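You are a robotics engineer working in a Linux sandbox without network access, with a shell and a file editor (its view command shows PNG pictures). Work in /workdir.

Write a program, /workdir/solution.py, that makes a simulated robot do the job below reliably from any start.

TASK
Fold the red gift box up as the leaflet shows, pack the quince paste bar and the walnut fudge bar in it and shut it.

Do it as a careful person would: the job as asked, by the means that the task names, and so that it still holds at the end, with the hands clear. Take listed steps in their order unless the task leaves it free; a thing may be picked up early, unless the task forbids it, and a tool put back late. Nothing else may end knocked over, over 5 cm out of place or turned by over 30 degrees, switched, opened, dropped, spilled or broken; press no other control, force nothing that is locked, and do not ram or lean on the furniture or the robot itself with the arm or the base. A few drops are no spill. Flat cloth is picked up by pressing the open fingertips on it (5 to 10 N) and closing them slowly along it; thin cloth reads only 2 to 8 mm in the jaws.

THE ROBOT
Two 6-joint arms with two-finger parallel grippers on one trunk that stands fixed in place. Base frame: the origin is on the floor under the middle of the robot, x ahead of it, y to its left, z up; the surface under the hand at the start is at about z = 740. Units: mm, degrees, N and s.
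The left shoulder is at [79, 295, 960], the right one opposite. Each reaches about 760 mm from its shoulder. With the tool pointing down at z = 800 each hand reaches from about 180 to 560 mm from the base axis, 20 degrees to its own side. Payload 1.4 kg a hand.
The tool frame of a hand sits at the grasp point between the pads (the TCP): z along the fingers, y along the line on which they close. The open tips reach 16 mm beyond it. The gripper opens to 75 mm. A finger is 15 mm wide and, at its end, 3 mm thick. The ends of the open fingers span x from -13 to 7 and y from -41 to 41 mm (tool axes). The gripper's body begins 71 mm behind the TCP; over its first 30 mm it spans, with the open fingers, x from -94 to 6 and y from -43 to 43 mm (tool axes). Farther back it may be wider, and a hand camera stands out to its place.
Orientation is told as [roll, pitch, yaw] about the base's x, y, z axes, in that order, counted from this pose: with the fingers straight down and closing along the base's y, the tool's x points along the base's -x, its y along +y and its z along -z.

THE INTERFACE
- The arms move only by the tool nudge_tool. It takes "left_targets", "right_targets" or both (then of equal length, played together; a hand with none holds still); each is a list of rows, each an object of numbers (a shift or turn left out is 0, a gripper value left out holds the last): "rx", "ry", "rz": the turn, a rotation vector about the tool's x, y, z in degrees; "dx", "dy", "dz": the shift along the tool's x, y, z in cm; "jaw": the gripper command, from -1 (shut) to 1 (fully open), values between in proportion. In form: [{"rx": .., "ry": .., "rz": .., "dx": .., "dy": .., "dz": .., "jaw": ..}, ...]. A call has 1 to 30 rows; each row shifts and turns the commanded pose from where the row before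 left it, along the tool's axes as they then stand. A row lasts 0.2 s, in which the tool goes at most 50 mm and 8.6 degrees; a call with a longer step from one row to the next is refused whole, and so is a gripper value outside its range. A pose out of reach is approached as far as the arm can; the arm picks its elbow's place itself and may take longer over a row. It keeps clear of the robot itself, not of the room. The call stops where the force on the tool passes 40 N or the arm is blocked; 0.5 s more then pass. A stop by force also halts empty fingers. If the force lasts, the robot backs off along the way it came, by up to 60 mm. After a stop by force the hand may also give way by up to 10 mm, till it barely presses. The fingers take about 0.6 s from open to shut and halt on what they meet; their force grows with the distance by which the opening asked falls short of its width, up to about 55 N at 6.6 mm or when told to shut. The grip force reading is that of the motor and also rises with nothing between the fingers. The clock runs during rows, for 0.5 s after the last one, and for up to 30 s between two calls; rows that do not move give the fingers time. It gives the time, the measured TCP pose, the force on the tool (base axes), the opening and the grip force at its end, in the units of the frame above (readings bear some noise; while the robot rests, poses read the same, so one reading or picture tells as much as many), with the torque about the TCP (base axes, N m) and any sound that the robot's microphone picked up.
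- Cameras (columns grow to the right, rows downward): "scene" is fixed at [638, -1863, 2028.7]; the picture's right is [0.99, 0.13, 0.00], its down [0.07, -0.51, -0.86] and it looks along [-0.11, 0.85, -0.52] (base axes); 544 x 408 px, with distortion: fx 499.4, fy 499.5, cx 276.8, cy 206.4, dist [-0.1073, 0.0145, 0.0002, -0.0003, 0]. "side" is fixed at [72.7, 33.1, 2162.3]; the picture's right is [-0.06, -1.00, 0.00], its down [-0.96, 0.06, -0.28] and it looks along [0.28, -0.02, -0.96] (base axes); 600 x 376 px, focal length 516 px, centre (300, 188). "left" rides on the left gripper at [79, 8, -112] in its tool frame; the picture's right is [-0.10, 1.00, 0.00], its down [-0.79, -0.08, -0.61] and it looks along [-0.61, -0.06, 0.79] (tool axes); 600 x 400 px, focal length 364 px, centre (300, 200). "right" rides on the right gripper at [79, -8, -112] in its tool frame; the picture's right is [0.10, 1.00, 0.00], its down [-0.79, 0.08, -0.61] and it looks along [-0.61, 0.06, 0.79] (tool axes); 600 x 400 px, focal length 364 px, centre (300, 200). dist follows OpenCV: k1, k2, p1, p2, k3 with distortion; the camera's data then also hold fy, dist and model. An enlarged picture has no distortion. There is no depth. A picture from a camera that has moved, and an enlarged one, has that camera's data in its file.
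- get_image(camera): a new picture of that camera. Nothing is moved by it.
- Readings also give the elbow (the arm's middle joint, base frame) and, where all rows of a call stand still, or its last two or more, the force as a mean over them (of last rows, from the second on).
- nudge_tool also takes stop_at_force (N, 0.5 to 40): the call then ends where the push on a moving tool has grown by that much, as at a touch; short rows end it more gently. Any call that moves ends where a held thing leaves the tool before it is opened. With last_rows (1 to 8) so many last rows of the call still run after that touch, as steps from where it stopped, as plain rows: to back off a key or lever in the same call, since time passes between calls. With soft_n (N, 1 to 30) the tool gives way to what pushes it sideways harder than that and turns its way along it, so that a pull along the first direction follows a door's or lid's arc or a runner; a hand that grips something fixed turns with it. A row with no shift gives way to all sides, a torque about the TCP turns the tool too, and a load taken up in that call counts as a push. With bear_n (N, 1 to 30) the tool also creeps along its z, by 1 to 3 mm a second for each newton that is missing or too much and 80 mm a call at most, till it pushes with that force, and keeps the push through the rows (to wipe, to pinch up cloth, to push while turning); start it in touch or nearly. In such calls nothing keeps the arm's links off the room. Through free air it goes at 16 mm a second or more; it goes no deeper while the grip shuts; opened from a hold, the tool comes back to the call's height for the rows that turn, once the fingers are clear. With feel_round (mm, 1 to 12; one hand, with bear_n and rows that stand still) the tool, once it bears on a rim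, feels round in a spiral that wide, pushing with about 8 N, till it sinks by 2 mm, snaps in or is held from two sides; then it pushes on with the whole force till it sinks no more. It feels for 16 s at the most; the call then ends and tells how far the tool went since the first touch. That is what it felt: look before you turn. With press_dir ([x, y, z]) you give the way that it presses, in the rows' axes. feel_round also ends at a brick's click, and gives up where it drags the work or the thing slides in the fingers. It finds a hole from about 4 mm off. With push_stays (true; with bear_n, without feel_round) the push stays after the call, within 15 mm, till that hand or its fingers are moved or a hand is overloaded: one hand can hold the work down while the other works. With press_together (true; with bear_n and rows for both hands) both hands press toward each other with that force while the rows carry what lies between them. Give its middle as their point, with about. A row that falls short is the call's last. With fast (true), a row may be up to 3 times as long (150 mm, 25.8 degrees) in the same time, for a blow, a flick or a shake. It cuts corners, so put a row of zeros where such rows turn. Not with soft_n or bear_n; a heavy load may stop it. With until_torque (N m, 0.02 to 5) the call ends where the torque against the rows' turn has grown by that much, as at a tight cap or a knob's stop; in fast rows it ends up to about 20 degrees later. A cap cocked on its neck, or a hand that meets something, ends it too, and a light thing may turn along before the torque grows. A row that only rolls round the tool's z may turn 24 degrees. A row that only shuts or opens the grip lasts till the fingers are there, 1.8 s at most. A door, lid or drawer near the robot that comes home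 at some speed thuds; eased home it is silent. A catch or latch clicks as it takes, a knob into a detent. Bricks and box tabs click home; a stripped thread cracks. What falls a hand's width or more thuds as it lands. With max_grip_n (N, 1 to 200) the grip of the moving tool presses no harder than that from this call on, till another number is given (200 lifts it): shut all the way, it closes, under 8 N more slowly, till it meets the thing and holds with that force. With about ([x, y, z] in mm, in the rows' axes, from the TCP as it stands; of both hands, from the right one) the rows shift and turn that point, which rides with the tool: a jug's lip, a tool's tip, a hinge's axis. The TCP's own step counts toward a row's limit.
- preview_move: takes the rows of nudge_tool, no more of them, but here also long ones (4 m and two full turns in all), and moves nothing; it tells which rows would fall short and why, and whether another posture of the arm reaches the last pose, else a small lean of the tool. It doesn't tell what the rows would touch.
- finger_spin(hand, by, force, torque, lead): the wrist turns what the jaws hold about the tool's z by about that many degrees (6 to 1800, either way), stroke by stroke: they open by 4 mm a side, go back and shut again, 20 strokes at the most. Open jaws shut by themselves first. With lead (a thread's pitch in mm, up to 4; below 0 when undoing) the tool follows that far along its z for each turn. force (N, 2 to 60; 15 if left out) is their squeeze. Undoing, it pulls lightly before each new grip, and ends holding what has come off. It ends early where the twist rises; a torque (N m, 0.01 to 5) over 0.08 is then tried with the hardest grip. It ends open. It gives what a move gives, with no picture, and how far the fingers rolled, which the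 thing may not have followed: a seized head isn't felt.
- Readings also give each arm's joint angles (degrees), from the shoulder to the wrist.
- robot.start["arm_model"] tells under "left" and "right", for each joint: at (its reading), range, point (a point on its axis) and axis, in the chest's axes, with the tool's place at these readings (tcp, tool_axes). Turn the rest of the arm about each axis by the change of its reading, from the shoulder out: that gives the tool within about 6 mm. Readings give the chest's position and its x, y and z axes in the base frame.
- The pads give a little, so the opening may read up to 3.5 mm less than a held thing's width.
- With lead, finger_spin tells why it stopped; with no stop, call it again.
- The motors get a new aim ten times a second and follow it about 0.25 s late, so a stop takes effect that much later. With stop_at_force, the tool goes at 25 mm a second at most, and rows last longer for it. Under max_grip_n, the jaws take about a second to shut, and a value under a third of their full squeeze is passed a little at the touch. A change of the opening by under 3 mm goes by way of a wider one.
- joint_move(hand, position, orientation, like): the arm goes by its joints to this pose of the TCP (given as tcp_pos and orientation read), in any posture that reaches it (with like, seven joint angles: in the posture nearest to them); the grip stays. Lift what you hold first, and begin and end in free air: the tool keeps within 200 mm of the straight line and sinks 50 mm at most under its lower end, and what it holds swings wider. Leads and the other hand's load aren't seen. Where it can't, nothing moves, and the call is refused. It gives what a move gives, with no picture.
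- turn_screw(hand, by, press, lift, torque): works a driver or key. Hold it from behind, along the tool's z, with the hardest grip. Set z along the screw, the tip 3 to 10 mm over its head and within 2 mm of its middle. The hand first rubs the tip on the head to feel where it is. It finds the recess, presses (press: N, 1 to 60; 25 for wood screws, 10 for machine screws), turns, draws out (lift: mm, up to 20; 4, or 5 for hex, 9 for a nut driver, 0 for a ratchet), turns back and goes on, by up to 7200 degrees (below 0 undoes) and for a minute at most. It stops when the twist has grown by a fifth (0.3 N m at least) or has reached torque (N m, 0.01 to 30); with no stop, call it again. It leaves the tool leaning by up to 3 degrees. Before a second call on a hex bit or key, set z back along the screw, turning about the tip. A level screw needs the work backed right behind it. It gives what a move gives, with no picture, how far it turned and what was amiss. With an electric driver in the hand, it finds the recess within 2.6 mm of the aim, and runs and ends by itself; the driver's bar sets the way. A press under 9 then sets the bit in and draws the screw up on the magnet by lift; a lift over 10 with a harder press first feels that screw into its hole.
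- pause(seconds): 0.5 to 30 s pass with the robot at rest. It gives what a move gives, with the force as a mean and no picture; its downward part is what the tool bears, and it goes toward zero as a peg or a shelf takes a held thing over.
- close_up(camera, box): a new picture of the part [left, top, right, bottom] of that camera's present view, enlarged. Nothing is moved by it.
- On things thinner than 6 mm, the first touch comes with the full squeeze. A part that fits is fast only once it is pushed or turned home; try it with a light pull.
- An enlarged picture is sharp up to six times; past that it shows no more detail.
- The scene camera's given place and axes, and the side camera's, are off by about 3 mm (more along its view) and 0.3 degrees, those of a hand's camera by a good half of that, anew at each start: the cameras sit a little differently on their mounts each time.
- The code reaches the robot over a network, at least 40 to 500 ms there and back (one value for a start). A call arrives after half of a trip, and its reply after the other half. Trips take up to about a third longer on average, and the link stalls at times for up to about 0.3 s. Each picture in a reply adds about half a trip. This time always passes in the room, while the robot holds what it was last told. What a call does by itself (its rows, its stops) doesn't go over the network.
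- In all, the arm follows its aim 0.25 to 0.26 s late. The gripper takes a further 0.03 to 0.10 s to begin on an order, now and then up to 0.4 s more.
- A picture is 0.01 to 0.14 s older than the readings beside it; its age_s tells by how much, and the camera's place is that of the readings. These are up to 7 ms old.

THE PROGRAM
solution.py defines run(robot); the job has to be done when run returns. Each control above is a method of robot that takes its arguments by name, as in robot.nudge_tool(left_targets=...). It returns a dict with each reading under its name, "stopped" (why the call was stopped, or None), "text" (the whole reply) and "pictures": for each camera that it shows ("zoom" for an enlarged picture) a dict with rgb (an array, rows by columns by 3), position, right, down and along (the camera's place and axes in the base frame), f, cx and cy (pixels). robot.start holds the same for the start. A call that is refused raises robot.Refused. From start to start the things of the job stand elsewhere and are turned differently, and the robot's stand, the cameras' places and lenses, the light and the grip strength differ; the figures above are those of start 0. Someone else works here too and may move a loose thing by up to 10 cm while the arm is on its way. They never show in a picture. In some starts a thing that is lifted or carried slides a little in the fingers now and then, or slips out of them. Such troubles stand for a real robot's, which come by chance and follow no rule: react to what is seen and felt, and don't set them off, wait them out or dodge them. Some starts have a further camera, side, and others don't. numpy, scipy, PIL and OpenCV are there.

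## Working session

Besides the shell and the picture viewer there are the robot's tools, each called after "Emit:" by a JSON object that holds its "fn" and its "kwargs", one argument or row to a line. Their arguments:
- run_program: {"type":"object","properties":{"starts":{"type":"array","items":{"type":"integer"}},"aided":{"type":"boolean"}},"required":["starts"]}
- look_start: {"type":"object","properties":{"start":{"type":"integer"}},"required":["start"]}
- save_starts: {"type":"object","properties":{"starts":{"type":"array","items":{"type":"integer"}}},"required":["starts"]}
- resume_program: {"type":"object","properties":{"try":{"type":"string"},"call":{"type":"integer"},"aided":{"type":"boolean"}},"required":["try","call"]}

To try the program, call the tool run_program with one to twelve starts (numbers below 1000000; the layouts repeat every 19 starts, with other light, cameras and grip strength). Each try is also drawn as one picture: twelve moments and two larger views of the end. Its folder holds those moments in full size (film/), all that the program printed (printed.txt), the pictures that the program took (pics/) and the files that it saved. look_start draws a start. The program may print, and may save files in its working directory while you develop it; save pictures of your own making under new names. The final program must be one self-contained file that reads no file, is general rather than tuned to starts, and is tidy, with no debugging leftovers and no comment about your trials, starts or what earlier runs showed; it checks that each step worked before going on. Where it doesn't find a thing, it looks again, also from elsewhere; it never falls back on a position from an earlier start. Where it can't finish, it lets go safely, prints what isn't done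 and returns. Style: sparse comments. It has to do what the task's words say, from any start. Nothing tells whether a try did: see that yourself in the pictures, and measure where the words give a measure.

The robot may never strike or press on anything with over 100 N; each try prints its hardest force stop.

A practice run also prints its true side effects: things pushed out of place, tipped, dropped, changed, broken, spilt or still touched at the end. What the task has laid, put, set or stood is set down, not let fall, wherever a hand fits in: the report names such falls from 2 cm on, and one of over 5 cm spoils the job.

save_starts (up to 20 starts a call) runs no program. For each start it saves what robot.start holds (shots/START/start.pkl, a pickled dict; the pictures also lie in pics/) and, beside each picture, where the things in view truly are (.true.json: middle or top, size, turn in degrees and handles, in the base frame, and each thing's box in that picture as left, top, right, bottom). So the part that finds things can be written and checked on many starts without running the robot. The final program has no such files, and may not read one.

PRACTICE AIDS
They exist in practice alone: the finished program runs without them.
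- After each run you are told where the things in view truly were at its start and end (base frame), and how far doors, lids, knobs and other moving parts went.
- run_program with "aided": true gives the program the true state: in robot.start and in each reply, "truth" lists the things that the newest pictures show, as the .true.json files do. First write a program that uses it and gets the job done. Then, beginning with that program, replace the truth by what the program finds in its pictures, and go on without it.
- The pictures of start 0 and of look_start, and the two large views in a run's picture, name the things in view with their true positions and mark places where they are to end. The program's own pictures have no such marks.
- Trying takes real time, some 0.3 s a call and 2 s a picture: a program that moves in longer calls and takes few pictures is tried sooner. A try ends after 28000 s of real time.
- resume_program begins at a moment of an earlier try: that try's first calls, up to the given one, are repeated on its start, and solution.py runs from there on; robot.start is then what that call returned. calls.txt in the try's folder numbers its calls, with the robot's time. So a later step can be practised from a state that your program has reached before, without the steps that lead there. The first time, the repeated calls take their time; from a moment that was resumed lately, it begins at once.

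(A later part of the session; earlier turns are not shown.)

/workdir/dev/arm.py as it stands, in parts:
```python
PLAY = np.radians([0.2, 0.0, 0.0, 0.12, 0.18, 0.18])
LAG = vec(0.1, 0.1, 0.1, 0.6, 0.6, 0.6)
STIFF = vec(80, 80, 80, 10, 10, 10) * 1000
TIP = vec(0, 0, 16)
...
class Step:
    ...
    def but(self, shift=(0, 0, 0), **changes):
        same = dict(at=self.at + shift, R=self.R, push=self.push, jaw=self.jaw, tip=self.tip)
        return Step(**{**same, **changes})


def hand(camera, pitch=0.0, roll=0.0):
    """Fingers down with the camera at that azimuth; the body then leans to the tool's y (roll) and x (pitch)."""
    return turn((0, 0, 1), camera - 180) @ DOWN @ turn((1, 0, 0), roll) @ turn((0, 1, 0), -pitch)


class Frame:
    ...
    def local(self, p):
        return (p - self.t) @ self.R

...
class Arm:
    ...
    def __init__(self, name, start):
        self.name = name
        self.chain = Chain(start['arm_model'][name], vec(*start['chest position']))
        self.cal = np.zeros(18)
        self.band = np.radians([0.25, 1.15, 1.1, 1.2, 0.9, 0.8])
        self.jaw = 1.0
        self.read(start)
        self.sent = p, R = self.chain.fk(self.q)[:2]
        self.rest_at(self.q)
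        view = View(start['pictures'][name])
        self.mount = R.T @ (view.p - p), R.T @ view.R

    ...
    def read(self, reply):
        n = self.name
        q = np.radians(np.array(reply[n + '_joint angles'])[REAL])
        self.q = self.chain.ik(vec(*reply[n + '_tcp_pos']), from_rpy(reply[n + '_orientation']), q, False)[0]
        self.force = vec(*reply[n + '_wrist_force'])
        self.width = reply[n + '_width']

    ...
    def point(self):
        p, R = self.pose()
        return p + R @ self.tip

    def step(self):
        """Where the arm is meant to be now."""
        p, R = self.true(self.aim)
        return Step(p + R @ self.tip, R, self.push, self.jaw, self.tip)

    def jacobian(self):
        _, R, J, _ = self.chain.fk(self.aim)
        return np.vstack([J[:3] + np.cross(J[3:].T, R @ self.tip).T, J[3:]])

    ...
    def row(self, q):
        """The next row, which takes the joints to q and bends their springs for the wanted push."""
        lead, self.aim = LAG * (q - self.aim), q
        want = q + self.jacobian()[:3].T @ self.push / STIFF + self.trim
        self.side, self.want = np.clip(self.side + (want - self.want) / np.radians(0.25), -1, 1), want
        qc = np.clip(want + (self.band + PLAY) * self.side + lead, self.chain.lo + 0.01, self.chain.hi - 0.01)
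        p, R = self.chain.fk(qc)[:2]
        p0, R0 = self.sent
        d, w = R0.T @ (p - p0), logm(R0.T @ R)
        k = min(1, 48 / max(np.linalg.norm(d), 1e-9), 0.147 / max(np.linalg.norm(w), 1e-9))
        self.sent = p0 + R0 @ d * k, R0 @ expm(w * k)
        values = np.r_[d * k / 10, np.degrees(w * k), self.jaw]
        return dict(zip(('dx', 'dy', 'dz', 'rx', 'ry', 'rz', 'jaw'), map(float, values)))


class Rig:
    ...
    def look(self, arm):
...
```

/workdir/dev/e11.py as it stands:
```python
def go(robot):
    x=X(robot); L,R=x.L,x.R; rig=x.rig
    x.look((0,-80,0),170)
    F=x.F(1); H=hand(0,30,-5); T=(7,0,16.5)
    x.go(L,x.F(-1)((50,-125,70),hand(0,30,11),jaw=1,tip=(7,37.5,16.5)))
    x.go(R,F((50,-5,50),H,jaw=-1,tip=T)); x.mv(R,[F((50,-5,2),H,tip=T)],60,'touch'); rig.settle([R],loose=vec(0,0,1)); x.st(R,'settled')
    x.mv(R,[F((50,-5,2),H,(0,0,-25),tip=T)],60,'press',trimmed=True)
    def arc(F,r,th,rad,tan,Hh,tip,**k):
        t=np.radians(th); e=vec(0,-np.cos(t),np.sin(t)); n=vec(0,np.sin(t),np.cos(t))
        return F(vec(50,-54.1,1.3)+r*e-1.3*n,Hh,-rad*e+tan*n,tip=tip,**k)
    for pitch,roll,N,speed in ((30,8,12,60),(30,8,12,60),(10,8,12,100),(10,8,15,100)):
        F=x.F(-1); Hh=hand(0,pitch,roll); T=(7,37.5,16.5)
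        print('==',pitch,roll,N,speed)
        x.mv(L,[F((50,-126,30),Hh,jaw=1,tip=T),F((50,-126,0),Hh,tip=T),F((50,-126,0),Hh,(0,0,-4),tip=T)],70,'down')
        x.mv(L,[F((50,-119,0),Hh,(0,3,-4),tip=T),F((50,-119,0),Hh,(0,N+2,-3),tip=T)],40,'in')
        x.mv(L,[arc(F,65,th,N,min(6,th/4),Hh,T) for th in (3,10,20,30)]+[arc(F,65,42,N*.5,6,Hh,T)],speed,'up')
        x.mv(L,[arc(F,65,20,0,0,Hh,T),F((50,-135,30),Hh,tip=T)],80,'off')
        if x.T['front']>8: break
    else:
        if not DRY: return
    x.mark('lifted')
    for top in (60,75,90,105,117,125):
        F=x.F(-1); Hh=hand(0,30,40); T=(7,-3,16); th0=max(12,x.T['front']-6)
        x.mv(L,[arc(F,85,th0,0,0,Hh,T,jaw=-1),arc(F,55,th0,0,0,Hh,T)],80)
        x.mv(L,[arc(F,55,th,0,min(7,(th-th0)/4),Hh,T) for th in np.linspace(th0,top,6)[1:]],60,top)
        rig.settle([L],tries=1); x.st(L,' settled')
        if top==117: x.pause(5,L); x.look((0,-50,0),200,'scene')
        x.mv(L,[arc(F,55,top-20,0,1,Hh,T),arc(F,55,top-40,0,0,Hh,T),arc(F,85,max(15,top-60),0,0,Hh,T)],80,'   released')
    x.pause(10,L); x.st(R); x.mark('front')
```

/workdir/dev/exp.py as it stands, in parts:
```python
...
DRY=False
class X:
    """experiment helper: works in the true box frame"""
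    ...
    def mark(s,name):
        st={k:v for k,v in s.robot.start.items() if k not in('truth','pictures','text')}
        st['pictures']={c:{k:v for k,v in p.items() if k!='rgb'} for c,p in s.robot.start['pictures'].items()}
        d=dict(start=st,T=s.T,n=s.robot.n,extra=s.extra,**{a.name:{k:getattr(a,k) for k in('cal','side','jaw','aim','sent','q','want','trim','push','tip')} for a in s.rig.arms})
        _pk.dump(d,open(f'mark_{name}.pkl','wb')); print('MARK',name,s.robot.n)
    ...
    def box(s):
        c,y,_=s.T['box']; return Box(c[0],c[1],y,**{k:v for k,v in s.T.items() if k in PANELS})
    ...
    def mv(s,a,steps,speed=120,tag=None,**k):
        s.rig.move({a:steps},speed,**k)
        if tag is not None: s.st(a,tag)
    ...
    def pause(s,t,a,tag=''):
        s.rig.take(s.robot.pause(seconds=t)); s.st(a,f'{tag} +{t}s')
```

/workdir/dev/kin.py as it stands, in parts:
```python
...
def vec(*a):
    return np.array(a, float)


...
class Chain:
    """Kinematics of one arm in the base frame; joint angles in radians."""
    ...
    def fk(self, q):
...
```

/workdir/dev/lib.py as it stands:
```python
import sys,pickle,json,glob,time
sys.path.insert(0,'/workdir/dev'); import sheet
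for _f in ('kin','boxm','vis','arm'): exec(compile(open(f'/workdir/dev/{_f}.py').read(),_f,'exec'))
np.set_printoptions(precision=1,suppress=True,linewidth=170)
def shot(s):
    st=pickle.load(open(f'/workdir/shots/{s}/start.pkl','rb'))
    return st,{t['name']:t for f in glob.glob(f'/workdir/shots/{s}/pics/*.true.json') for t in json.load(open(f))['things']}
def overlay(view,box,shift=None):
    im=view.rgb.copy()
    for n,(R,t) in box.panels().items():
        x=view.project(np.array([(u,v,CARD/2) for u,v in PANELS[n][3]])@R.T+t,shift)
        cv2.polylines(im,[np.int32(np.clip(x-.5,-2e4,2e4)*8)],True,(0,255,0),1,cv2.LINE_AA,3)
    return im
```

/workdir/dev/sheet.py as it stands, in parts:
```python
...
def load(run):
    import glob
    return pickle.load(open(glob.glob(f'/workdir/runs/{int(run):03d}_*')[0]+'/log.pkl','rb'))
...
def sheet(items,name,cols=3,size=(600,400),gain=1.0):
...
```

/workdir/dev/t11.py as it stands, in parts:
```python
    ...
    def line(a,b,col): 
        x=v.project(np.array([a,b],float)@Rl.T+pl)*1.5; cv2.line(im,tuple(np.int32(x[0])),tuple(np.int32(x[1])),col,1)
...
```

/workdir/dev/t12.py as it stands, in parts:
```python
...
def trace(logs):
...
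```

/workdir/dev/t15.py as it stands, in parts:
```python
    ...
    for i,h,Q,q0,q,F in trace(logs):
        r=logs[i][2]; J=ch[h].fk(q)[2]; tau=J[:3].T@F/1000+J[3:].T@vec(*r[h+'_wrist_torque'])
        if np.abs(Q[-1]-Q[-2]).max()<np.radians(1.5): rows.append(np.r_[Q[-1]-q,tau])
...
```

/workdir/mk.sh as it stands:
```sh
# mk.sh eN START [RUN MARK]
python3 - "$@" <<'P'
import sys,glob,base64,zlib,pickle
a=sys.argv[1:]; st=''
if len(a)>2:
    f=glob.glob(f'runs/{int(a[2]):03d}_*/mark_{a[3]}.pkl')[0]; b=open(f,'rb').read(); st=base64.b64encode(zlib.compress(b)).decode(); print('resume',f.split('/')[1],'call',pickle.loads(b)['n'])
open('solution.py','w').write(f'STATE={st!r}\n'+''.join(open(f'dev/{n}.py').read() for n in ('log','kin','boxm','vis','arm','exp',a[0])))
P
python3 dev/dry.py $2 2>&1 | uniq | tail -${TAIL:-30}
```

Emit:
{"fn": "resume_program", "kwargs": {
  "try": "010_start12",
  "call": 49,
  "aided": true
}}

```text
start 12: the program crashed; ended at 113 s after 17 calls; force stops 0; side effects: gift box is still touched; picture: runs/021_start12/film.png
truly, at the start (base frame, mm): red gift box middle [442.0, 135.0, 741.0], turned -96.0 degrees; quince paste bar middle [611.0, 311.0, 749.0], turned 65.0 degrees; red gift box inside top [446.0, 135.0, 743.0], turned -96.0 degrees; walnut fudge bar middle [532.0, -299.0, 749.0], turned 38.0 degrees; red gift box left inner wall middle [463.0, 326.0, 741.0], turned to 0.0 degrees (shut 90.0, open 0.0); red gift box left front ear middle [369.0, 253.0, 741.0], turned to -0.0 degrees (shut 90.0, open 0.0); red gift box left wall top middle [459.0, 291.0, 741.0], turned to 0.0 degrees (shut 90.0, open 0.0); red gift box left outer wall middle [455.0, 255.0, 741.0], turned to -0.0 degrees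 (shut 90.0, open 0.0)
truly, at the end (base frame, mm): red gift box middle [446.0, 103.0, 741.0], turned -97.0 degrees; quince paste bar middle [611.0, 311.0, 749.0], turned 65.0 degrees; red gift box inside top [450.0, 102.0, 743.0], turned -97.0 degrees; walnut fudge bar middle [532.0, -299.0, 749.0], turned 38.0 degrees; red gift box right outer wall middle [432.0, -18.0, 742.0], turned to 0.0 degrees (shut 90.0, open 0.0); red gift box front wall middle [361.0, 112.0, 742.0], turned to 0.0 degrees (shut 90.0, open 0.0); red gift box left front ear middle [374.0, 220.0, 742.0], turned to 0.0 degrees (shut 90.0, open 0.0); red gift box left outer wall middle [460.0, 223.0, 742.0], turned to 0.2 degrees (shut 90.0, open 0.0); red gift box right front ear middle [349.0, 4.0, 742.0], turned to 0.1 degrees (shut 90.0, open 0.0); red gift box right wall top middle [428.0, -53.0, 742.0], turned to -0.0 degrees (shut 90.0, open 0.0); red gift box right back ear middle [518.0, -15.0, 742.0], turned to 0.1 degrees (shut 90.0, open 0.0); red gift box back wall middle [532.0, 93.0, 742.0], turned to 0.1 degrees (shut 90.0, open 0.0); red gift box left wall top middle [464.0, 259.0, 742.0], turned to -0.0 degrees (shut 90.0, open 0.0); red gift box right inner wall middle [424.0, -88.0, 742.0], turned to -0.0 degrees (shut 90.0, open 0.0); red gift box left back ear middle [543.0, 201.0, 742.0], turned to 0.0 degrees (shut 90.0, open 0.0); red gift box left inner wall middle [468.0, 294.0, 742.0], turned to -0.0 degrees (shut 90.0, open 0.0)
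truly, parts that move: red gift box left inner wall turns from 90 (shut) to 0 (open) degrees: 0 at the start, 0 to 0 on the way, -0 at the end; red gift box left front ear turns from 90 (shut) to 0 (open) degrees: -0 at the start, -0 to -0 on the way, 0 at the end; red gift box left wall top turns from 90 (shut) to 0 (open) degrees: 0 at the start, 0 to 0 on the way, -0 at the end; red gift box left outer wall turns from 90 (shut) to 0 (open) degrees: -0 at the start, -0 to 0.4 on the way, 0.2 at the end; red gift box back wall turns from 90 (shut) to 0 (open) degrees: -0 at the start, -0 to 0.1 on the way, 0.1 at the end; red gift box right outer wall turns from 90 (shut) to 0 (open) degrees: 0 at the start, 0 to 0.1 on the way, 0 at the end; red gift box front wall turns from 90 (shut) to 0 (open) degrees: 0.1 at the start, 0 to 0.1 on the way, 0 at the end; red gift box right back ear turns from 90 (shut) to 0 (open) degrees: 0 at the start, 0 to 0.1 on the way, 0.1 at the end
   look  box 442,104,741 -94 0
touch r 53 tip (46 -6 4) err (4 1 -2) rot (0 -1 -1) F (0 -1 2) w0.0 |  box 442,104,741 -94 0
settled r 55 tip (53 -5 2) err (-3 0 0) rot (0 1 1) F (3 -4 1) w0.0 |  box 442,104,741 -94 0
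press r 56 tip (61 -9 -9) err (-11 4 11) rot (1 3 1) F (-1 -3 26) w0.0 |  box 442,104,741 -94 0
== 30 8 12 60
down l 57 tip (-53 -134 -5) err (3 8 5) rot (1 0 1) F (1 0 5) w74.9 |  box 442,104,741 -94 0
in l 58 tip (-46 8 50) err (-2 -129 -50) rot (-28 -1 0) F (1 0 -3) w75.0 |  box 443,104,741 -95 0
up l 59 tip (-47 -26 72) err (-1 -79 -28) rot (-17 0 1) F (1 -1 -2) w75.0 |  box 443,104,741 -95 0
off l 60 tip (-53 -142 27) err (5 6 3) rot (1 -1 -1) F (0 1 -1) w75.0 |  box 443,104,741 -95 0
== 30 8 12 60
down l 61 tip (-52 -133 -5) err (2 7 5) rot (1 0 0) F (1 0 5) w74.9 |  box 443,104,741 -95 0
in l 62 tip (-50 9 49) err (1 -131 -49) rot (-28 -1 0) F (0 0 -2) w75.0 |  box 445,103,741 -96 0
up l 63 tip (-49 -28 71) err (0 -78 -27) rot (-17 0 1) F (0 0 -3) w75.0 |  box 445,103,741 -96 0
off l 64 tip (-54 -142 28) err (5 4 2) rot (1 -1 0) F (-1 3 -1) w75.0 |  box 445,103,741 -96 0
== 10 8 12 100
down l 65 tip (-54 -129 -5) err (4 3 5) rot (0 -1 0) F (-1 2 6) w74.9 |  box 445,103,741 -96 0
real time 38.2 calls 66
Traceback (most recent call last):
  File "solution.py", line 618, in run
    try: go(robot)
         ~~^^^^^^^
  File "solution.py", line 695, in go
    x.mv(L,[F((50,-119,0),Hh,(0,3,-4),tip=T),F((50,-119,0),Hh,(0,N+2,-3),tip=T)],40,'in')
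    ~~~~^^^^^^^^^^^^^^^^^^^^^^^^^^^^^^^^^^^^^^^^^^^^^^^^^^^^^^^^^^^^^^^^^^^^^^^^^^^^^^^^^
  File "solution.py", line 664, in mv
    s.rig.move({a:steps},speed,**k)
    ~~~~~~~~~~^^^^^^^^^^^^^^^^^^^^^
  File "solution.py", line 513, in move
    return self.play(rows, **options)
           ~~~~~~~~~^^^^^^^^^^^^^^^^^
  File "solution.py", line 479, in play
    raise Failed(reply['stopped'])
<run_path>.Failed: stopped in row 5 (left hand): the arm was blocked (hand on the other arm); the commanded pose is now the measured one
```

```bash
cd /workdir; cat > dev/t16.py <<'P'
from t12 import *
np.set_printoptions(precision=2)
l10=sheet.load(10); rows=[]
for logs in (l10+sheet.load(20)[1:], l10+sheet.load(21)[1:], l10+sheet.load(11)[1:], l10+sheet.load(14)[1:21]+sheet.load(18)[1:]):
    st=logs[0][2]; ch={h:Chain(st['arm_model'][h],vec(*st['chest position'])) for h in ('left','right')}
    for i,h,Q,q0,q,F in trace(logs):
        if i<30 : continue
        r=logs[i][2]; J=ch[h].fk(q)[2]; tau=J[:3].T@F/1000+J[3:].T@vec(*r[h+'_wrist_torque'])
        if np.abs(Q[-1]-Q[-2]).max()<np.radians(2.5): rows.append(np.r_[Q[-1]-q,tau,h=='left'])
D=np.unique(np.array(rows),axis=0); print(len(D))
im=np.full((600,1200,3),255,'u1')
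for j in range(6):
    x,y=np.degrees(D[:,j]),-D[:,6+j]; sx,sy=abs(x).max(),abs(y).max(); cx,cy=200+400*(j%3),150+300*(j//3)
    cv2.line(im,(cx-190,cy),(cx+190,cy),(200,200,200)); cv2.line(im,(cx,cy-140),(cx,cy+140),(200,200,200))
    K=[80,80,80,10,10,10][j]; e=K*np.radians(sx)/sy*140; cv2.line(im,(cx-190,int(cy+e)),(cx+190,int(cy-e)),(0,200,0))
    for a,b,l in zip(x,y,D[:,12]): cv2.circle(im,(int(cx+a/sx*190),int(cy-b/sy*140)),2,(0,0,255) if l else (255,0,0),-1)
    cv2.putText(im,f'J{j+1} {sx:.1f}deg {sy:.2f}Nm',(cx-190,cy-125),0,.5,(0,0,0))
cv2.imwrite('pics/s.png',im)
for i,h,Q,q0,q,F in trace(l10+sheet.load(21)[1:]):
    if i>52: print(i,h,'q',np.degrees(q).round(1),'err',np.degrees(Q[-1]-q),F)
P
cd dev && python3 -c "import os;os.chdir('..');exec(open('dev/t16.py').read())" 2>&1 | tail -30 || true; cd ..; PYTHONPATH=dev python3 dev/t16.py | tail -22
```

```text
Traceback (most recent call last):
  File "<string>", line 1, in <module>
    import os;os.chdir('..');exec(open('dev/t16.py').read())
                             ~~~~^^^^^^^^^^^^^^^^^^^^^^^^^^^
  File "<string>", line 1, in <module>
    import os;os.chdir('..');exec(open('dev/t16.py').read())
    ^^^^^^^^^^^^^^^^^
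ModuleNotFoundError: No module named 't12'Traceback (most recent call last):
  File "/workdir/dev/t16.py", line 1, in <module>
    from t12 import *
  File "/workdir/dev/t12.py", line 1, in <module>
    from lib import *
  File "/workdir/dev/lib.py", line 2, in <module>
    sys.path.insert(0,'/workdir/dev'); import sheet
                                       ^^^^^^^^^^^^
  File "/workdir/dev/sheet.py", line 1, in <module>
    import pickle,sys,numpy as np,cv2
ModuleNotFoundError: No module named 'cv2'
```

View /workdir/pics/s.png

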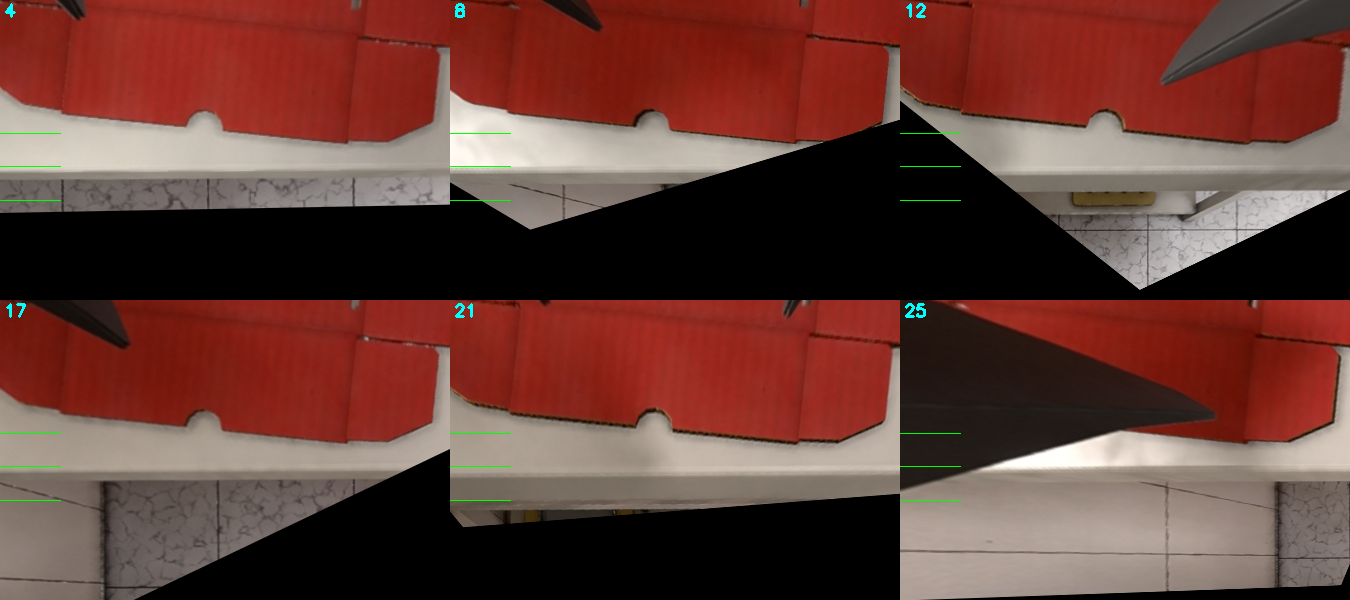

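```bash
cd /workdir; python3 dev/t16.py | tail -22
```

```text
106
53 right q [ 38.5  56.1  72.8  32.2  63.3 -39.9] err [-0.09  1.43  0.95 -0.72 -0.62 -0.32] [-0.9 -0.3  2.5]
54 right q [ 38.1  56.1  72.9  33.5  63.3 -39.6] err [-0.56  1.4  -0.02  1.33  0.43  0.75] [ 0.5 -0.1  1.3]
55 right q [ 37.7  56.1  72.8  33.1  64.5 -38.6] err [-0.61  1.47 -0.95 -0.78  0.73  0.56] [-4.1 -2.9  1. ]
56 right q [ 37.8  57.   73.5  33.6  65.5 -39.3] err [-0.69  9.36  4.81  6.74  6.8  -1.62] [-2.7  0.8 26.2]
57 left q [ 18.1  23.1 135.    8.6  63.  -77.4] err [-0.22  1.39  0.7   1.21  1.91 -0.26] [ 0.4 -0.8  5. ]
58 left q [ 16.8  22.  128.5 -10.3  68.  -81.3] err [-0.49 -1.03 -1.29 -1.36  0.91 -1.07] [ 0.1 -1.1 -2.9]
59 left q [ 16.3  17.4 123.   10.1  64.6 -80.5] err [-0.08 -0.95 -1.06  0.62 -0.8   1.24] [-1.  -0.7 -2.1]
60 left q [ 18.5  15.2 135.5  15.5  63.5 -75.8] err [ 0.64 -1.04  0.18  0.91 -0.71  0.79] [ 1.4  0.  -1.4]
61 left q [ 17.7  23.6 134.    9.7  62.7 -78.6] err [-0.35  1.31  0.89  0.94  1.76 -0.78] [ 0.  -1.4  5.3]
62 left q [ 16.2  22.8 127.4  -9.4  67.2 -82.9] err [-0.31 -1.41 -1.06 -1.35  0.99 -1.03] [ 0.5  0.  -1.6]
63 left q [ 16.   17.8 122.5  10.9  64.3 -81.9] err [-0.07 -0.73 -1.35  0.76 -1.03  1.11] [-0.5 -0.2 -2.9]
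64 left q [ 17.9  15.7 134.2  17.2  63.1 -77.7] err [ 0.66 -1.08  0.73  0.23 -0.88  0.97] [ 2.9  0.2 -1.3]
65 left q [ 29.3  26.5 127.   16.6  84.1 -69. ] err [ 0.47  1.28  0.91 -0.67 -0.96  0.84] [2.1 0.6 5.8]
66 left q [ 28.4  26.7 124.7  11.5  88.1 -75.3] err [ -1.11  -2.41  -5.07 -14.39   1.93   0.36] [ 0.1 -0.5 -0.2]
```

View /workdir/pics/s.png

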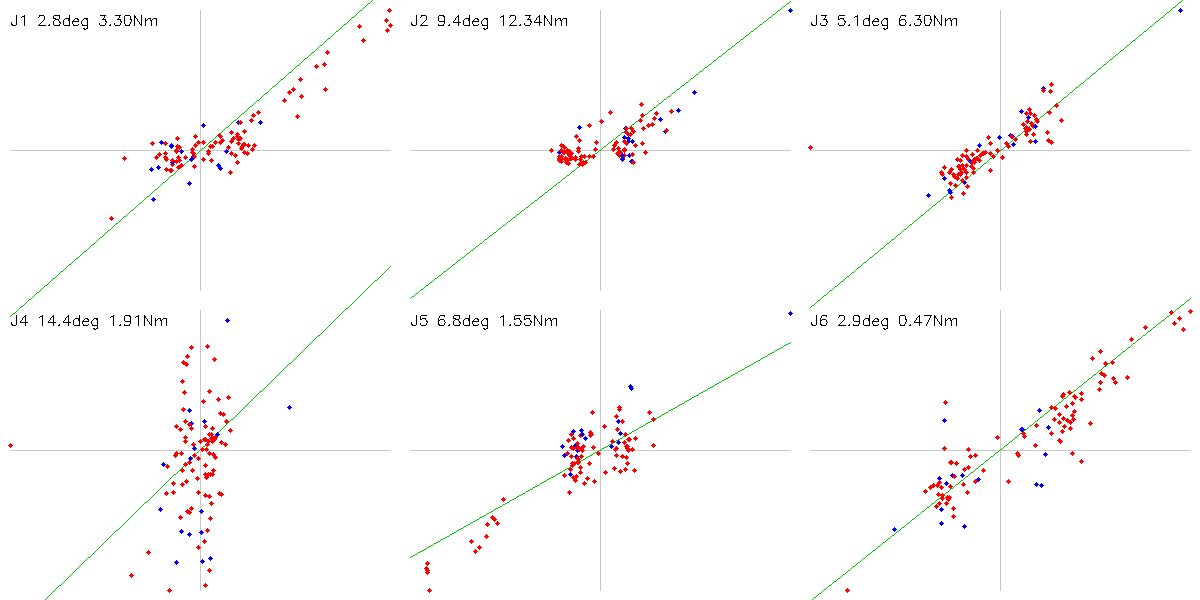

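```bash
cd /workdir; sed -i 's/STIFF = vec(80, 80, 80, 10, 10, 10)/STIFF = vec(80, 80, 80, 40, 10, 10)/' dev/arm.py; sed -i 's/((30,8,12,60),(30,8,12,60),(10,8,12,100),(10,8,15,100))/((30,8,9,60),(30,8,9,60),(30,8,12,100),(30,4,12,100))/; s/(0,0,-25)/(0,0,-20)/' dev/e11.py; sh mk.sh e11 12 10 dragged
```

```text
resume 010_start12 call 49
== 30 8 9 60
== 30 8 12 100
== 30 4 12 100
sim time 104.60000000000053
```

Emit:
{"fn": "resume_program", "kwargs": {
  "try": "010_start12",
  "call": 49,
  "aided": true
}}

```text
start 12: the program ran to its end; ended at 122 s after 23 calls; force stops 0; side effects: gift box is still touched; picture: runs/022_start12/film.png
truly, at the start (base frame, mm): red gift box middle [442.0, 135.0, 741.0], turned -96.0 degrees; quince paste bar middle [611.0, 311.0, 749.0], turned 65.0 degrees; red gift box inside top [446.0, 135.0, 743.0], turned -96.0 degrees; walnut fudge bar middle [532.0, -299.0, 749.0], turned 38.0 degrees; red gift box left inner wall middle [463.0, 326.0, 741.0], turned to 0.0 degrees (shut 90.0, open 0.0); red gift box left front ear middle [369.0, 253.0, 741.0], turned to -0.0 degrees (shut 90.0, open 0.0); red gift box left wall top middle [459.0, 291.0, 741.0], turned to 0.0 degrees (shut 90.0, open 0.0); red gift box left outer wall middle [455.0, 255.0, 741.0], turned to -0.0 degrees (shut 90.0, open 0.0)
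truly, at the end (base frame, mm): red gift box middle [445.0, 104.0, 741.0], turned -96.0 degrees; quince paste bar middle [611.0, 311.0, 749.0], turned 65.0 degrees; red gift box inside top [449.0, 103.0, 743.0], turned -96.0 degrees; walnut fudge bar middle [532.0, -299.0, 749.0], turned 38.0 degrees; red gift box right outer wall middle [433.0, -17.0, 741.0], turned to 0.0 degrees (shut 90.0, open 0.0); red gift box left front ear middle [372.0, 221.0, 742.0], turned to 0.3 degrees (shut 90.0, open 0.0); red gift box front wall middle [360.0, 113.0, 741.0], turned to 0.0 degrees (shut 90.0, open 0.0); red gift box right back ear middle [519.0, -13.0, 742.0], turned to 0.1 degrees (shut 90.0, open 0.0); red gift box right wall top middle [429.0, -52.0, 742.0], turned to -0.0 degrees (shut 90.0, open 0.0); red gift box right front ear middle [349.0, 4.0, 742.0], turned to 0.0 degrees (shut 90.0, open 0.0); red gift box back wall middle [532.0, 95.0, 742.0], turned to 0.0 degrees (shut 90.0, open 0.0); red gift box left outer wall middle [458.0, 224.0, 742.0], turned to 0.3 degrees (shut 90.0, open 0.0); red gift box right inner wall middle [425.0, -87.0, 742.0], turned to -0.0 degrees (shut 90.0, open 0.0); red gift box left wall top middle [462.0, 260.0, 742.0], turned to -0.0 degrees (shut 90.0, open 0.0); red gift box right lid wing middle [605.0, -15.0, 742.0], turned to 0.0 degrees (shut 90.0, open 0.0); red gift box left inner wall middle [465.0, 295.0, 742.0], turned to -0.0 degrees (shut 90.0, open 0.0)
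truly, parts that move: red gift box left inner wall turns from 90 (shut) to 0 (open) degrees: 0 at the start, 0 to 0 on the way, -0 at the end; red gift box left front ear turns from 90 (shut) to 0 (open) degrees: -0 at the start, -0 to 0.3 on the way, 0.3 at the end; red gift box left wall top turns from 90 (shut) to 0 (open) degrees: 0 at the start, 0 to 0 on the way, -0 at the end; red gift box left outer wall turns from 90 (shut) to 0 (open) degrees: -0 at the start, -0 to 0.3 on the way, 0.3 at the end; red gift box back wall turns from 90 (shut) to 0 (open) degrees: -0 at the start, -0 to 0.1 on the way, 0 at the end; red gift box right outer wall turns from 90 (shut) to 0 (open) degrees: 0 at the start, 0 to 0.1 on the way, 0 at the end; red gift box front wall turns from 90 (shut) to 0 (open) degrees: 0.1 at the start, 0 to 0.1 on the way, 0 at the end; red gift box right back ear turns from 90 (shut) to 0 (open) degrees: 0 at the start, 0 to 0.1 on the way, 0.1 at the end
   look  box 442,104,741 -94 0
touch r 53 tip (46 -7 3) err (4 2 -1) rot (0 -1 -1) F (1 -1 2) w0.0 |  box 442,104,741 -94 0
settled r 55 tip (49 1 6) err (1 -6 -4) rot (-1 0 1) F (4 -5 1) w0.0 |  box 442,104,741 -94 0
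press r 56 tip (56 -1 -6) err (-6 -4 8) rot (-1 2 1) F (-1 -1 22) w0.0 |  box 442,104,741 -94 0
== 30 8 9 60
down l 57 tip (-52 -132 -5) err (2 6 5) rot (0 0 1) F (1 -1 6) w74.9 |  box 442,104,741 -94 0
in l 58 tip (-58 -62 17) err (8 -57 -17) rot (-11 -3 1) F (1 0 -3) w75.0 |  box 442,104,741 -94 0
up l 59 tip (-54 -68 59) err (4 -35 -15) rot (-7 -1 1) F (1 -1 -2) w75.0 |  box 442,104,741 -94 0
off l 60 tip (-52 -132 30) err (2 -3 0) rot (-1 0 0) F (0 2 -2) w75.0 |  box 442,104,741 -94 0
== 30 8 9 60
down l 61 tip (-53 -131 -5) err (3 5 5) rot (1 -1 0) F (1 -2 6) w74.9 |  box 442,104,741 -94 0
in l 62 tip (-57 -63 16) err (9 -58 -16) rot (-11 -3 1) F (0 1 -2) w75.0 |  box 443,104,741 -95 0
up l 63 tip (-52 -71 60) err (4 -34 -16) rot (-7 -1 1) F (1 0 -3) w75.0 |  box 443,104,741 -95 0
off l 64 tip (-50 -134 31) err (3 -3 -1) rot (-1 0 0) F (-1 3 -1) w75.0 |  box 443,104,741 -95 0
== 30 8 12 100
down l 65 tip (-52 -133 -5) err (2 7 5) rot (1 0 0) F (2 1 6) w75.0 |  box 443,104,741 -95 0
in l 66 tip (-60 -48 22) err (11 -72 -22) rot (-14 -3 1) F (0 0 -3) w75.0 |  box 444,104,741 -95 0
up l 67 tip (-56 -64 61) err (6 -40 -17) rot (-8 -2 1) F (1 -1 -2) w75.0 |  box 444,104,741 -95 0
off l 68 tip (-53 -134 29) err (3 -2 1) rot (0 0 0) F (-2 3 -1) w75.0 |  box 444,104,741 -95 0
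== 30 4 12 100
down l 69 tip (-51 -130 -5) err (1 4 5) rot (0 0 0) F (1 1 8) w75.0 |  box 444,104,741 -95 0
in l 70 tip (-59 -49 21) err (12 -72 -21) rot (-14 -3 2) F (1 1 -2) w75.0 |  box 445,104,741 -96 0
up l 71 tip (-55 -66 60) err (7 -39 -16) rot (-8 -2 1) F (0 -2 -2) w75.0 |  box 445,104,741 -96 0
off l 72 tip (-50 -135 30) err (3 -2 0) rot (-1 0 0) F (-1 4 0) w75.0 |  box 445,104,741 -96 0
real time 65.1 calls 72
```

```bash
cd /workdir; cat > dev/e11.py <<'P'
def go(robot):
    x=X(robot); L,R=x.L,x.R; rig=x.rig
    x.look((0,-80,0),170)
    F=x.F(1); H=hand(0,42,-5); T=(7,0,16.5)
    x.go(L,x.F(-1)((70,-125,70),hand(0,0,11),jaw=1,tip=(7,37.5,16.5)))
    x.go(R,F((65,-5,50),H,jaw=-1,tip=T)); x.mv(R,[F((65,-5,2),H,tip=T),F((65,-5,2),H,(0,0,-20),tip=T)],60,'press')
    def arc(F,r,th,rad,tan,Hh,tip,**k):
        t=np.radians(th); e=vec(0,-np.cos(t),np.sin(t)); n=vec(0,np.sin(t),np.cos(t))
        return F(vec(70,-54.1,1.3)+r*e-1.3*n,Hh,-rad*e+tan*n,tip=tip,**k)
    for pitch,roll,N,speed in ((0,6,8,60),(0,6,8,60),(0,3,10,100),(0,10,10,100),(0,6,12,100)):
        F=x.F(-1); Hh=hand(0,pitch,roll); T=(0,37.5,16.5)
        print('==',pitch,roll,N,speed)
        x.mv(L,[F((70,-124,30),Hh,jaw=1,tip=T),F((70,-124,0),Hh,tip=T),F((70,-124,0),Hh,(0,0,-6),tip=T)],70,'down')
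        x.mv(L,[F((70,-119,0),Hh,(0,4,-6),tip=T),F((70,-119,0),Hh,(0,N+2,-6),tip=T)],40,'in')
        if abs(x.box().local(L.point())[1])>105:
            x.mv(L,[arc(F,65,th,N,min(6,th/4),Hh,T) for th in (3,10,20,30)]+[arc(F,65,42,N*.5,6,Hh,T)],speed,'up')
        x.mv(L,[arc(F,65,20,0,0,Hh,T),F((70,-135,30),Hh,tip=T)],80,'off')
        if x.T['front']>8: break
    else:
        if not DRY: return
    x.mark('lifted')
    for top in (60,75,90,105,117,125):
        F=x.F(-1); Hh=hand(0,20,40); T=(7,-3,16); th0=max(12,x.T['front']-6)
        x.mv(L,[arc(F,85,th0,0,0,Hh,T,jaw=-1),arc(F,55,th0,0,0,Hh,T)],80)
        x.mv(L,[arc(F,55,th,0,min(7,(th-th0)/4),Hh,T) for th in np.linspace(th0,top,6)[1:]],60,top)
        if top==117: x.pause(5,L); x.look((0,-50,0),200,'scene')
        x.mv(L,[arc(F,55,top-20,0,1,Hh,T),arc(F,55,top-40,0,0,Hh,T),arc(F,85,max(15,top-60),0,0,Hh,T)],80,'   released')
    x.pause(10,L); x.st(R); x.mark('front')
P
sh mk.sh e11 12 10 dragged
```

```text
resume 010_start12 call 49
== 0 6 8 60
== 0 3 10 100
== 0 10 10 100
== 0 6 12 100
sim time 93.80000000000044
```

Emit:
{"fn": "resume_program", "kwargs": {
  "try": "010_start12",
  "call": 49,
  "aided": true
}}

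```text
start 12: the program ran to its end; ended at 118 s after 19 calls; force stops 0; side effects: gift box is still touched; picture: runs/023_start12/film.png
truly, at the start (base frame, mm): red gift box middle [442.0, 135.0, 741.0], turned -96.0 degrees; quince paste bar middle [611.0, 311.0, 749.0], turned 65.0 degrees; red gift box inside top [446.0, 135.0, 743.0], turned -96.0 degrees; walnut fudge bar middle [532.0, -299.0, 749.0], turned 38.0 degrees; red gift box left inner wall middle [463.0, 326.0, 741.0], turned to 0.0 degrees (shut 90.0, open 0.0); red gift box left front ear middle [369.0, 253.0, 741.0], turned to -0.0 degrees (shut 90.0, open 0.0); red gift box left wall top middle [459.0, 291.0, 741.0], turned to 0.0 degrees (shut 90.0, open 0.0); red gift box left outer wall middle [455.0, 255.0, 741.0], turned to -0.0 degrees (shut 90.0, open 0.0)
truly, at the end (base frame, mm): red gift box middle [451.0, 103.0, 741.0], turned -99.0 degrees; quince paste bar middle [611.0, 311.0, 749.0], turned 65.0 degrees; red gift box inside top [455.0, 103.0, 743.0], turned -99.0 degrees; walnut fudge bar middle [532.0, -299.0, 749.0], turned 38.0 degrees; red gift box right outer wall middle [432.0, -16.0, 741.0], turned to 0.0 degrees (shut 90.0, open 0.0); red gift box left front ear middle [384.0, 224.0, 742.0], turned to -0.0 degrees (shut 90.0, open 0.0); red gift box right front ear middle [350.0, 9.0, 742.0], turned to 0.0 degrees (shut 90.0, open 0.0); red gift box right wall top middle [427.0, -52.0, 742.0], turned to 0.0 degrees (shut 90.0, open 0.0); red gift box front wall middle [366.0, 117.0, 742.0], turned to 1.0 degrees (shut 90.0, open 0.0); red gift box right back ear middle [518.0, -17.0, 742.0], turned to 0.1 degrees (shut 90.0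, open 0.0); red gift box back wall middle [537.0, 90.0, 742.0], turned to 0.0 degrees (shut 90.0, open 0.0); red gift box right inner wall middle [422.0, -86.0, 742.0], turned to -0.0 degrees (shut 90.0, open 0.0); red gift box left outer wall middle [470.0, 223.0, 742.0], turned to 0.4 degrees (shut 90.0, open 0.0); red gift box left wall top middle [475.0, 258.0, 742.0], turned to -0.0 degrees (shut 90.0, open 0.0); red gift box left inner wall middle [480.0, 293.0, 742.0], turned to -0.0 degrees (shut 90.0, open 0.0); red gift box right lid wing middle [605.0, -23.0, 742.0], turned to 0.0 degrees (shut 90.0, open 0.0)
truly, parts that move: red gift box left inner wall turns from 90 (shut) to 0 (open) degrees: 0 at the start, 0 to 0 on the way, -0 at the end; red gift box left front ear turns from 90 (shut) to 0 (open) degrees: -0 at the start, -0 to -0 on the way, -0 at the end; red gift box left wall top turns from 90 (shut) to 0 (open) degrees: 0 at the start, 0 to 0 on the way, -0 at the end; red gift box left outer wall turns from 90 (shut) to 0 (open) degrees: -0 at the start, -0 to 0.4 on the way, 0.4 at the end; red gift box back wall turns from 90 (shut) to 0 (open) degrees: -0 at the start, -0 to -0 on the way, 0 at the end; red gift box right outer wall turns from 90 (shut) to 0 (open) degrees: 0 at the start, 0 to 0 on the way, 0 at the end; red gift box front wall turns from 90 (shut) to 0 (open) degrees: 0.1 at the start, 0.1 to 1 on the way, 1 at the end; red gift box right back ear turns from 90 (shut) to 0 (open) degrees: 0 at the start, 0 to 0.1 on the way, 0.1 at the end
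   look  box 442,104,741 -94 0
press r 53 tip (67 -9 -5) err (-2 4 7) rot (0 1 0) F (2 -2 25) w0.0 |  box 442,104,741 -94 0
== 0 6 8 60
down l 54 tip (-69 -128 -5) err (-1 4 5) rot (0 0 0) F (0 -1 6) w74.9 |  box 442,104,741 -94 0
in l 55 tip (-66 -79 8) err (-2 -42 -8) rot (-7 0 2) F (0 0 -2) w75.0 |  box 443,104,741 -95 0
off l 56 tip (-73 -143 29) err (5 5 1) rot (1 0 0) F (0 3 -1) w75.0 |  box 443,104,741 -95 0
== 0 6 8 60
down l 57 tip (-71 -129 -5) err (1 5 5) rot (1 0 0) F (0 0 6) w74.9 |  box 443,104,741 -95 0
in l 58 tip (-66 -82 8) err (-2 -40 -8) rot (-7 0 2) F (1 0 -3) w75.0 |  box 445,104,741 -96 0
off l 59 tip (-72 -145 29) err (5 6 1) rot (1 0 0) F (0 2 0) w75.0 |  box 445,104,741 -96 0
== 0 3 10 100
down l 60 tip (-70 -129 -5) err (0 5 5) rot (1 0 0) F (1 0 6) w74.9 |  box 445,104,741 -96 0
in l 61 tip (-66 -70 13) err (-2 -52 -13) rot (-9 -1 2) F (2 -1 -2) w75.0 | front=1 box 447,104,741 -97 0
off l 62 tip (-70 -141 28) err (2 3 2) rot (1 0 0) F (1 4 -1) w75.0 | front=1 box 447,104,741 -97 0
== 0 10 10 100
down l 63 tip (-73 -129 -5) err (3 5 5) rot (1 0 0) F (-1 1 7) w74.6 | front=1 box 447,104,741 -97 0
in l 64 tip (-63 -72 16) err (-5 -50 -16) rot (-9 0 2) F (1 -1 -1) w75.3 | front=1 box 449,104,741 -98 0
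off l 65 tip (-72 -144 29) err (5 6 1) rot (1 0 0) F (1 3 -2) w75.3 | front=1 box 449,104,741 -98 0
== 0 6 12 100
down l 66 tip (-69 -127 -5) err (-1 3 5) rot (0 0 0) F (1 -1 7) w75.2 | front=1 box 449,104,741 -98 0
in l 67 tip (-64 -60 21) err (-5 -63 -21) rot (-11 0 2) F (2 0 -1) w75.3 | front=1 box 451,103,741 -99 0
off l 68 tip (-71 -142 28) err (3 4 2) rot (1 0 0) F (0 4 0) w75.3 | front=1 box 451,103,741 -99 0
real time 100.2 calls 68
```

```bash
cd /workdir; python3 - <<'P'
s=open('dev/arm.py').read()
s=s.replace('''        want = q + self.jacobian()[:3].T @ self.push / STIFF + self.trim
''','''        want = q + self.trim
''')
s=s.replace('''        qc = np.clip(want + (self.band + PLAY) * self.side + lead,''','''        bend = self.jacobian()[:3].T @ self.push / STIFF
        qc = np.clip(want + bend + (self.band + PLAY) * self.side + lead,''')
open('dev/arm.py','w').write(s)
s=open('dev/e11.py').read()
s=s.replace("F((70,-124,0),Hh,tip=T),F((70,-124,0),Hh,(0,0,-6),tip=T)]","F((70,-124,0),Hh,tip=T),F((70,-124,-3),Hh,(0,0,-5),tip=T)]")
s=s.replace("[F((70,-119,0),Hh,(0,4,-6),tip=T),F((70,-119,0),Hh,(0,N+2,-6),tip=T)]","[F((70,-119,-3),Hh,(0,3,-5),tip=T),F((70,-116,-3),Hh,(0,N,-5),tip=T)]")
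open('dev/e11.py','w').write(s)
P
sh mk.sh e11 12 10 dragged
```

```text
resume 010_start12 call 49
== 0 6 8 60
== 0 3 10 100
== 0 10 10 100
== 0 6 12 100
sim time 92.00000000000043
```

Emit:
{"fn": "resume_program", "kwargs": {
  "try": "010_start12",
  "call": 49,
  "aided": true
}}

```text
start 12: the program ran to its end; ended at 116 s after 19 calls; force stops 0; side effects: gift box is still touched; picture: runs/024_start12/film.png
truly, at the start (base frame, mm): red gift box middle [442.0, 135.0, 741.0], turned -96.0 degrees; quince paste bar middle [611.0, 311.0, 749.0], turned 65.0 degrees; red gift box inside top [446.0, 135.0, 743.0], turned -96.0 degrees; walnut fudge bar middle [532.0, -299.0, 749.0], turned 38.0 degrees; red gift box left inner wall middle [463.0, 326.0, 741.0], turned to 0.0 degrees (shut 90.0, open 0.0); red gift box left front ear middle [369.0, 253.0, 741.0], turned to -0.0 degrees (shut 90.0, open 0.0); red gift box left wall top middle [459.0, 291.0, 741.0], turned to 0.0 degrees (shut 90.0, open 0.0); red gift box left outer wall middle [455.0, 255.0, 741.0], turned to -0.0 degrees (shut 90.0, open 0.0)
truly, at the end (base frame, mm): red gift box middle [447.0, 105.0, 741.0], turned -97.0 degrees; quince paste bar middle [611.0, 311.0, 749.0], turned 65.0 degrees; red gift box inside top [451.0, 104.0, 743.0], turned -97.0 degrees; walnut fudge bar middle [532.0, -299.0, 749.0], turned 38.0 degrees; red gift box right outer wall middle [433.0, -15.0, 741.0], turned to 0.0 degrees (shut 90.0, open 0.0); red gift box left front ear middle [375.0, 223.0, 742.0], turned to -0.0 degrees (shut 90.0, open 0.0); red gift box right wall top middle [429.0, -51.0, 742.0], turned to -0.0 degrees (shut 90.0, open 0.0); red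 gift box right front ear middle [350.0, 7.0, 742.0], turned to 0.0 degrees (shut 90.0, open 0.0); red gift box front wall middle [361.0, 115.0, 742.0], turned to 0.4 degrees (shut 90.0, open 0.0); red gift box right back ear middle [519.0, -13.0, 742.0], turned to 0.1 degrees (shut 90.0, open 0.0); red gift box back wall middle [533.0, 95.0, 742.0], turned to 0.0 degrees (shut 90.0, open 0.0); red gift box right inner wall middle [425.0, -86.0, 742.0], turned to -0.0 degrees (shut 90.0, open 0.0); red gift box left outer wall middle [461.0, 225.0, 742.0], turned to 0.3 degrees (shut 90.0, open 0.0); red gift box left wall top middle [465.0, 261.0, 742.0], turned to -0.0 degrees (shut 90.0, open 0.0); red gift box left inner wall middle [469.0, 296.0, 742.0], turned to -0.0 degrees (shut 90.0, open 0.0); red gift box right lid wing middle [606.0, -16.0, 742.0], turned to 0.1 degrees (shut 90.0, open 0.0)
truly, parts that move: red gift box left inner wall turns from 90 (shut) to 0 (open) degrees: 0 at the start, 0 to 0 on the way, -0 at the end; red gift box left front ear turns from 90 (shut) to 0 (open) degrees: -0 at the start, -0 to -0 on the way, -0 at the end; red gift box left wall top turns from 90 (shut) to 0 (open) degrees: 0 at the start, 0 to 0 on the way, -0 at the end; red gift box left outer wall turns from 90 (shut) to 0 (open) degrees: -0 at the start, -0 to 0.3 on the way, 0.3 at the end; red gift box back wall turns from 90 (shut) to 0 (open) degrees: -0 at the start, -0 to -0 on the way, 0 at the end; red gift box right outer wall turns from 90 (shut) to 0 (open) degrees: 0 at the start, 0 to 0 on the way, 0 at the end; red gift box front wall turns from 90 (shut) to 0 (open) degrees: 0.1 at the start, 0.1 to 0.5 on the way, 0.4 at the end; red gift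 box right back ear turns from 90 (shut) to 0 (open) degrees: 0 at the start, 0 to 0.1 on the way, 0.1 at the end
   look  box 442,104,741 -94 0
press r 53 tip (66 -9 -6) err (-1 4 8) rot (0 0 0) F (4 -2 25) w0.0 |  box 442,104,741 -94 0
== 0 6 8 60
down l 54 tip (-69 -127 -5) err (-1 3 2) rot (0 0 0) F (1 0 8) w74.9 |  box 442,104,741 -94 0
in l 55 tip (-64 -96 2) err (-4 -22 -5) rot (-3 1 2) F (-1 -3 1) w75.0 |  box 443,104,741 -95 0
off l 56 tip (-73 -143 30) err (5 6 0) rot (1 -1 0) F (0 3 -1) w75.0 |  box 443,104,741 -95 0
== 0 6 8 60
down l 57 tip (-70 -128 -5) err (0 4 2) rot (0 0 0) F (1 0 9) w74.9 |  box 443,104,741 -95 0
in l 58 tip (-65 -98 2) err (-3 -21 -5) rot (-3 0 1) F (0 -2 0) w75.0 |  box 445,104,741 -96 0
off l 59 tip (-73 -145 29) err (5 7 1) rot (1 0 0) F (0 3 0) w75.0 |  box 445,104,741 -96 0
== 0 3 10 100
down l 60 tip (-70 -128 -5) err (0 4 2) rot (0 0 0) F (1 -1 8) w74.9 |  box 445,104,741 -96 0
in l 61 tip (-65 -84 5) err (-4 -32 -8) rot (-5 0 2) F (1 -2 2) w75.0 |  box 445,105,741 -96 0
off l 62 tip (-72 -138 29) err (3 3 1) rot (0 0 0) F (1 2 -1) w75.0 |  box 445,105,741 -96 0
== 0 10 10 100
down l 63 tip (-73 -127 -5) err (3 3 2) rot (0 0 0) F (0 1 8) w74.9 |  box 445,105,741 -96 0
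in l 64 tip (-69 -86 6) err (-1 -31 -9) rot (-5 -1 2) F (0 -3 0) w75.0 |  box 446,105,741 -96 0
off l 65 tip (-80 -142 30) err (10 6 0) rot (1 -2 -1) F (0 2 -2) w75.0 |  box 446,105,741 -96 0
== 0 6 12 100
down l 66 tip (-70 -127 -5) err (0 3 2) rot (0 0 0) F (2 0 9) w74.9 |  box 446,105,741 -96 0
in l 67 tip (-64 -79 8) err (-4 -39 -11) rot (-6 0 2) F (0 -2 0) w75.0 |  box 447,105,741 -97 0
off l 68 tip (-72 -143 28) err (5 6 2) rot (1 -1 0) F (0 2 -2) w75.0 |  box 447,105,741 -97 0
real time 73.8 calls 68
```

```bash
cd /workdir; cat > dev/e12.py <<'P'
def go(robot):
    x=X(robot); L,R=x.L,x.R; rig=x.rig
    x.look((-100,0,0),170)
    F=x.F(1); H=hand(-60,25,0); T=(7,0,16.5)
    x.mv(R,[R.step().but((0,0,70))]); x.go(R,F((25,0,50),hand(0,40,0),jaw=-1,tip=T)); H=hand(0,40,0)
    x.mv(R,[F((25,0,2),H,tip=T),F((25,0,-1),H,(0,0,-15),tip=T)],60,'press')
    F=x.F(-1); Hh=hand(-90,15,-40); T=(0,3,16)
    def arc(r,th,tan=0,**k):
        t=np.radians(th); e=vec(np.cos(t),0,np.sin(t)); n=vec(-np.sin(t),0,np.cos(t))
        return F(vec(88.3,0,1.3)+r*e,Hh,tan*n,tip=T,**k)
    x.mv(L,[arc(160,25,jaw=-1),arc(150,2),arc(125,3)],80,'under')
    x.mv(L,[arc(118,10,1),arc(110,20,2),arc(100,30,2)],60,'up')
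    th0=30
    for top in (50,70,90,110,125):
        x.mv(L,[arc(95,th,2.5) for th in np.linspace(th0,top,4)[1:]],60,top)
        if top==110: x.pause(8,L); x.look((-50,0,50),200,'scene')
        th0=top-55 if top>70 else 12
        x.mv(L,[arc(95,th) for th in np.linspace(top,th0,4)[1:]],80,'   released')
    x.pause(15,L); x.st(R)
P
sh mk.sh e12 12 20 set
```

```text
resume 020_start12 call 80
sim time 60.90000000000002
```

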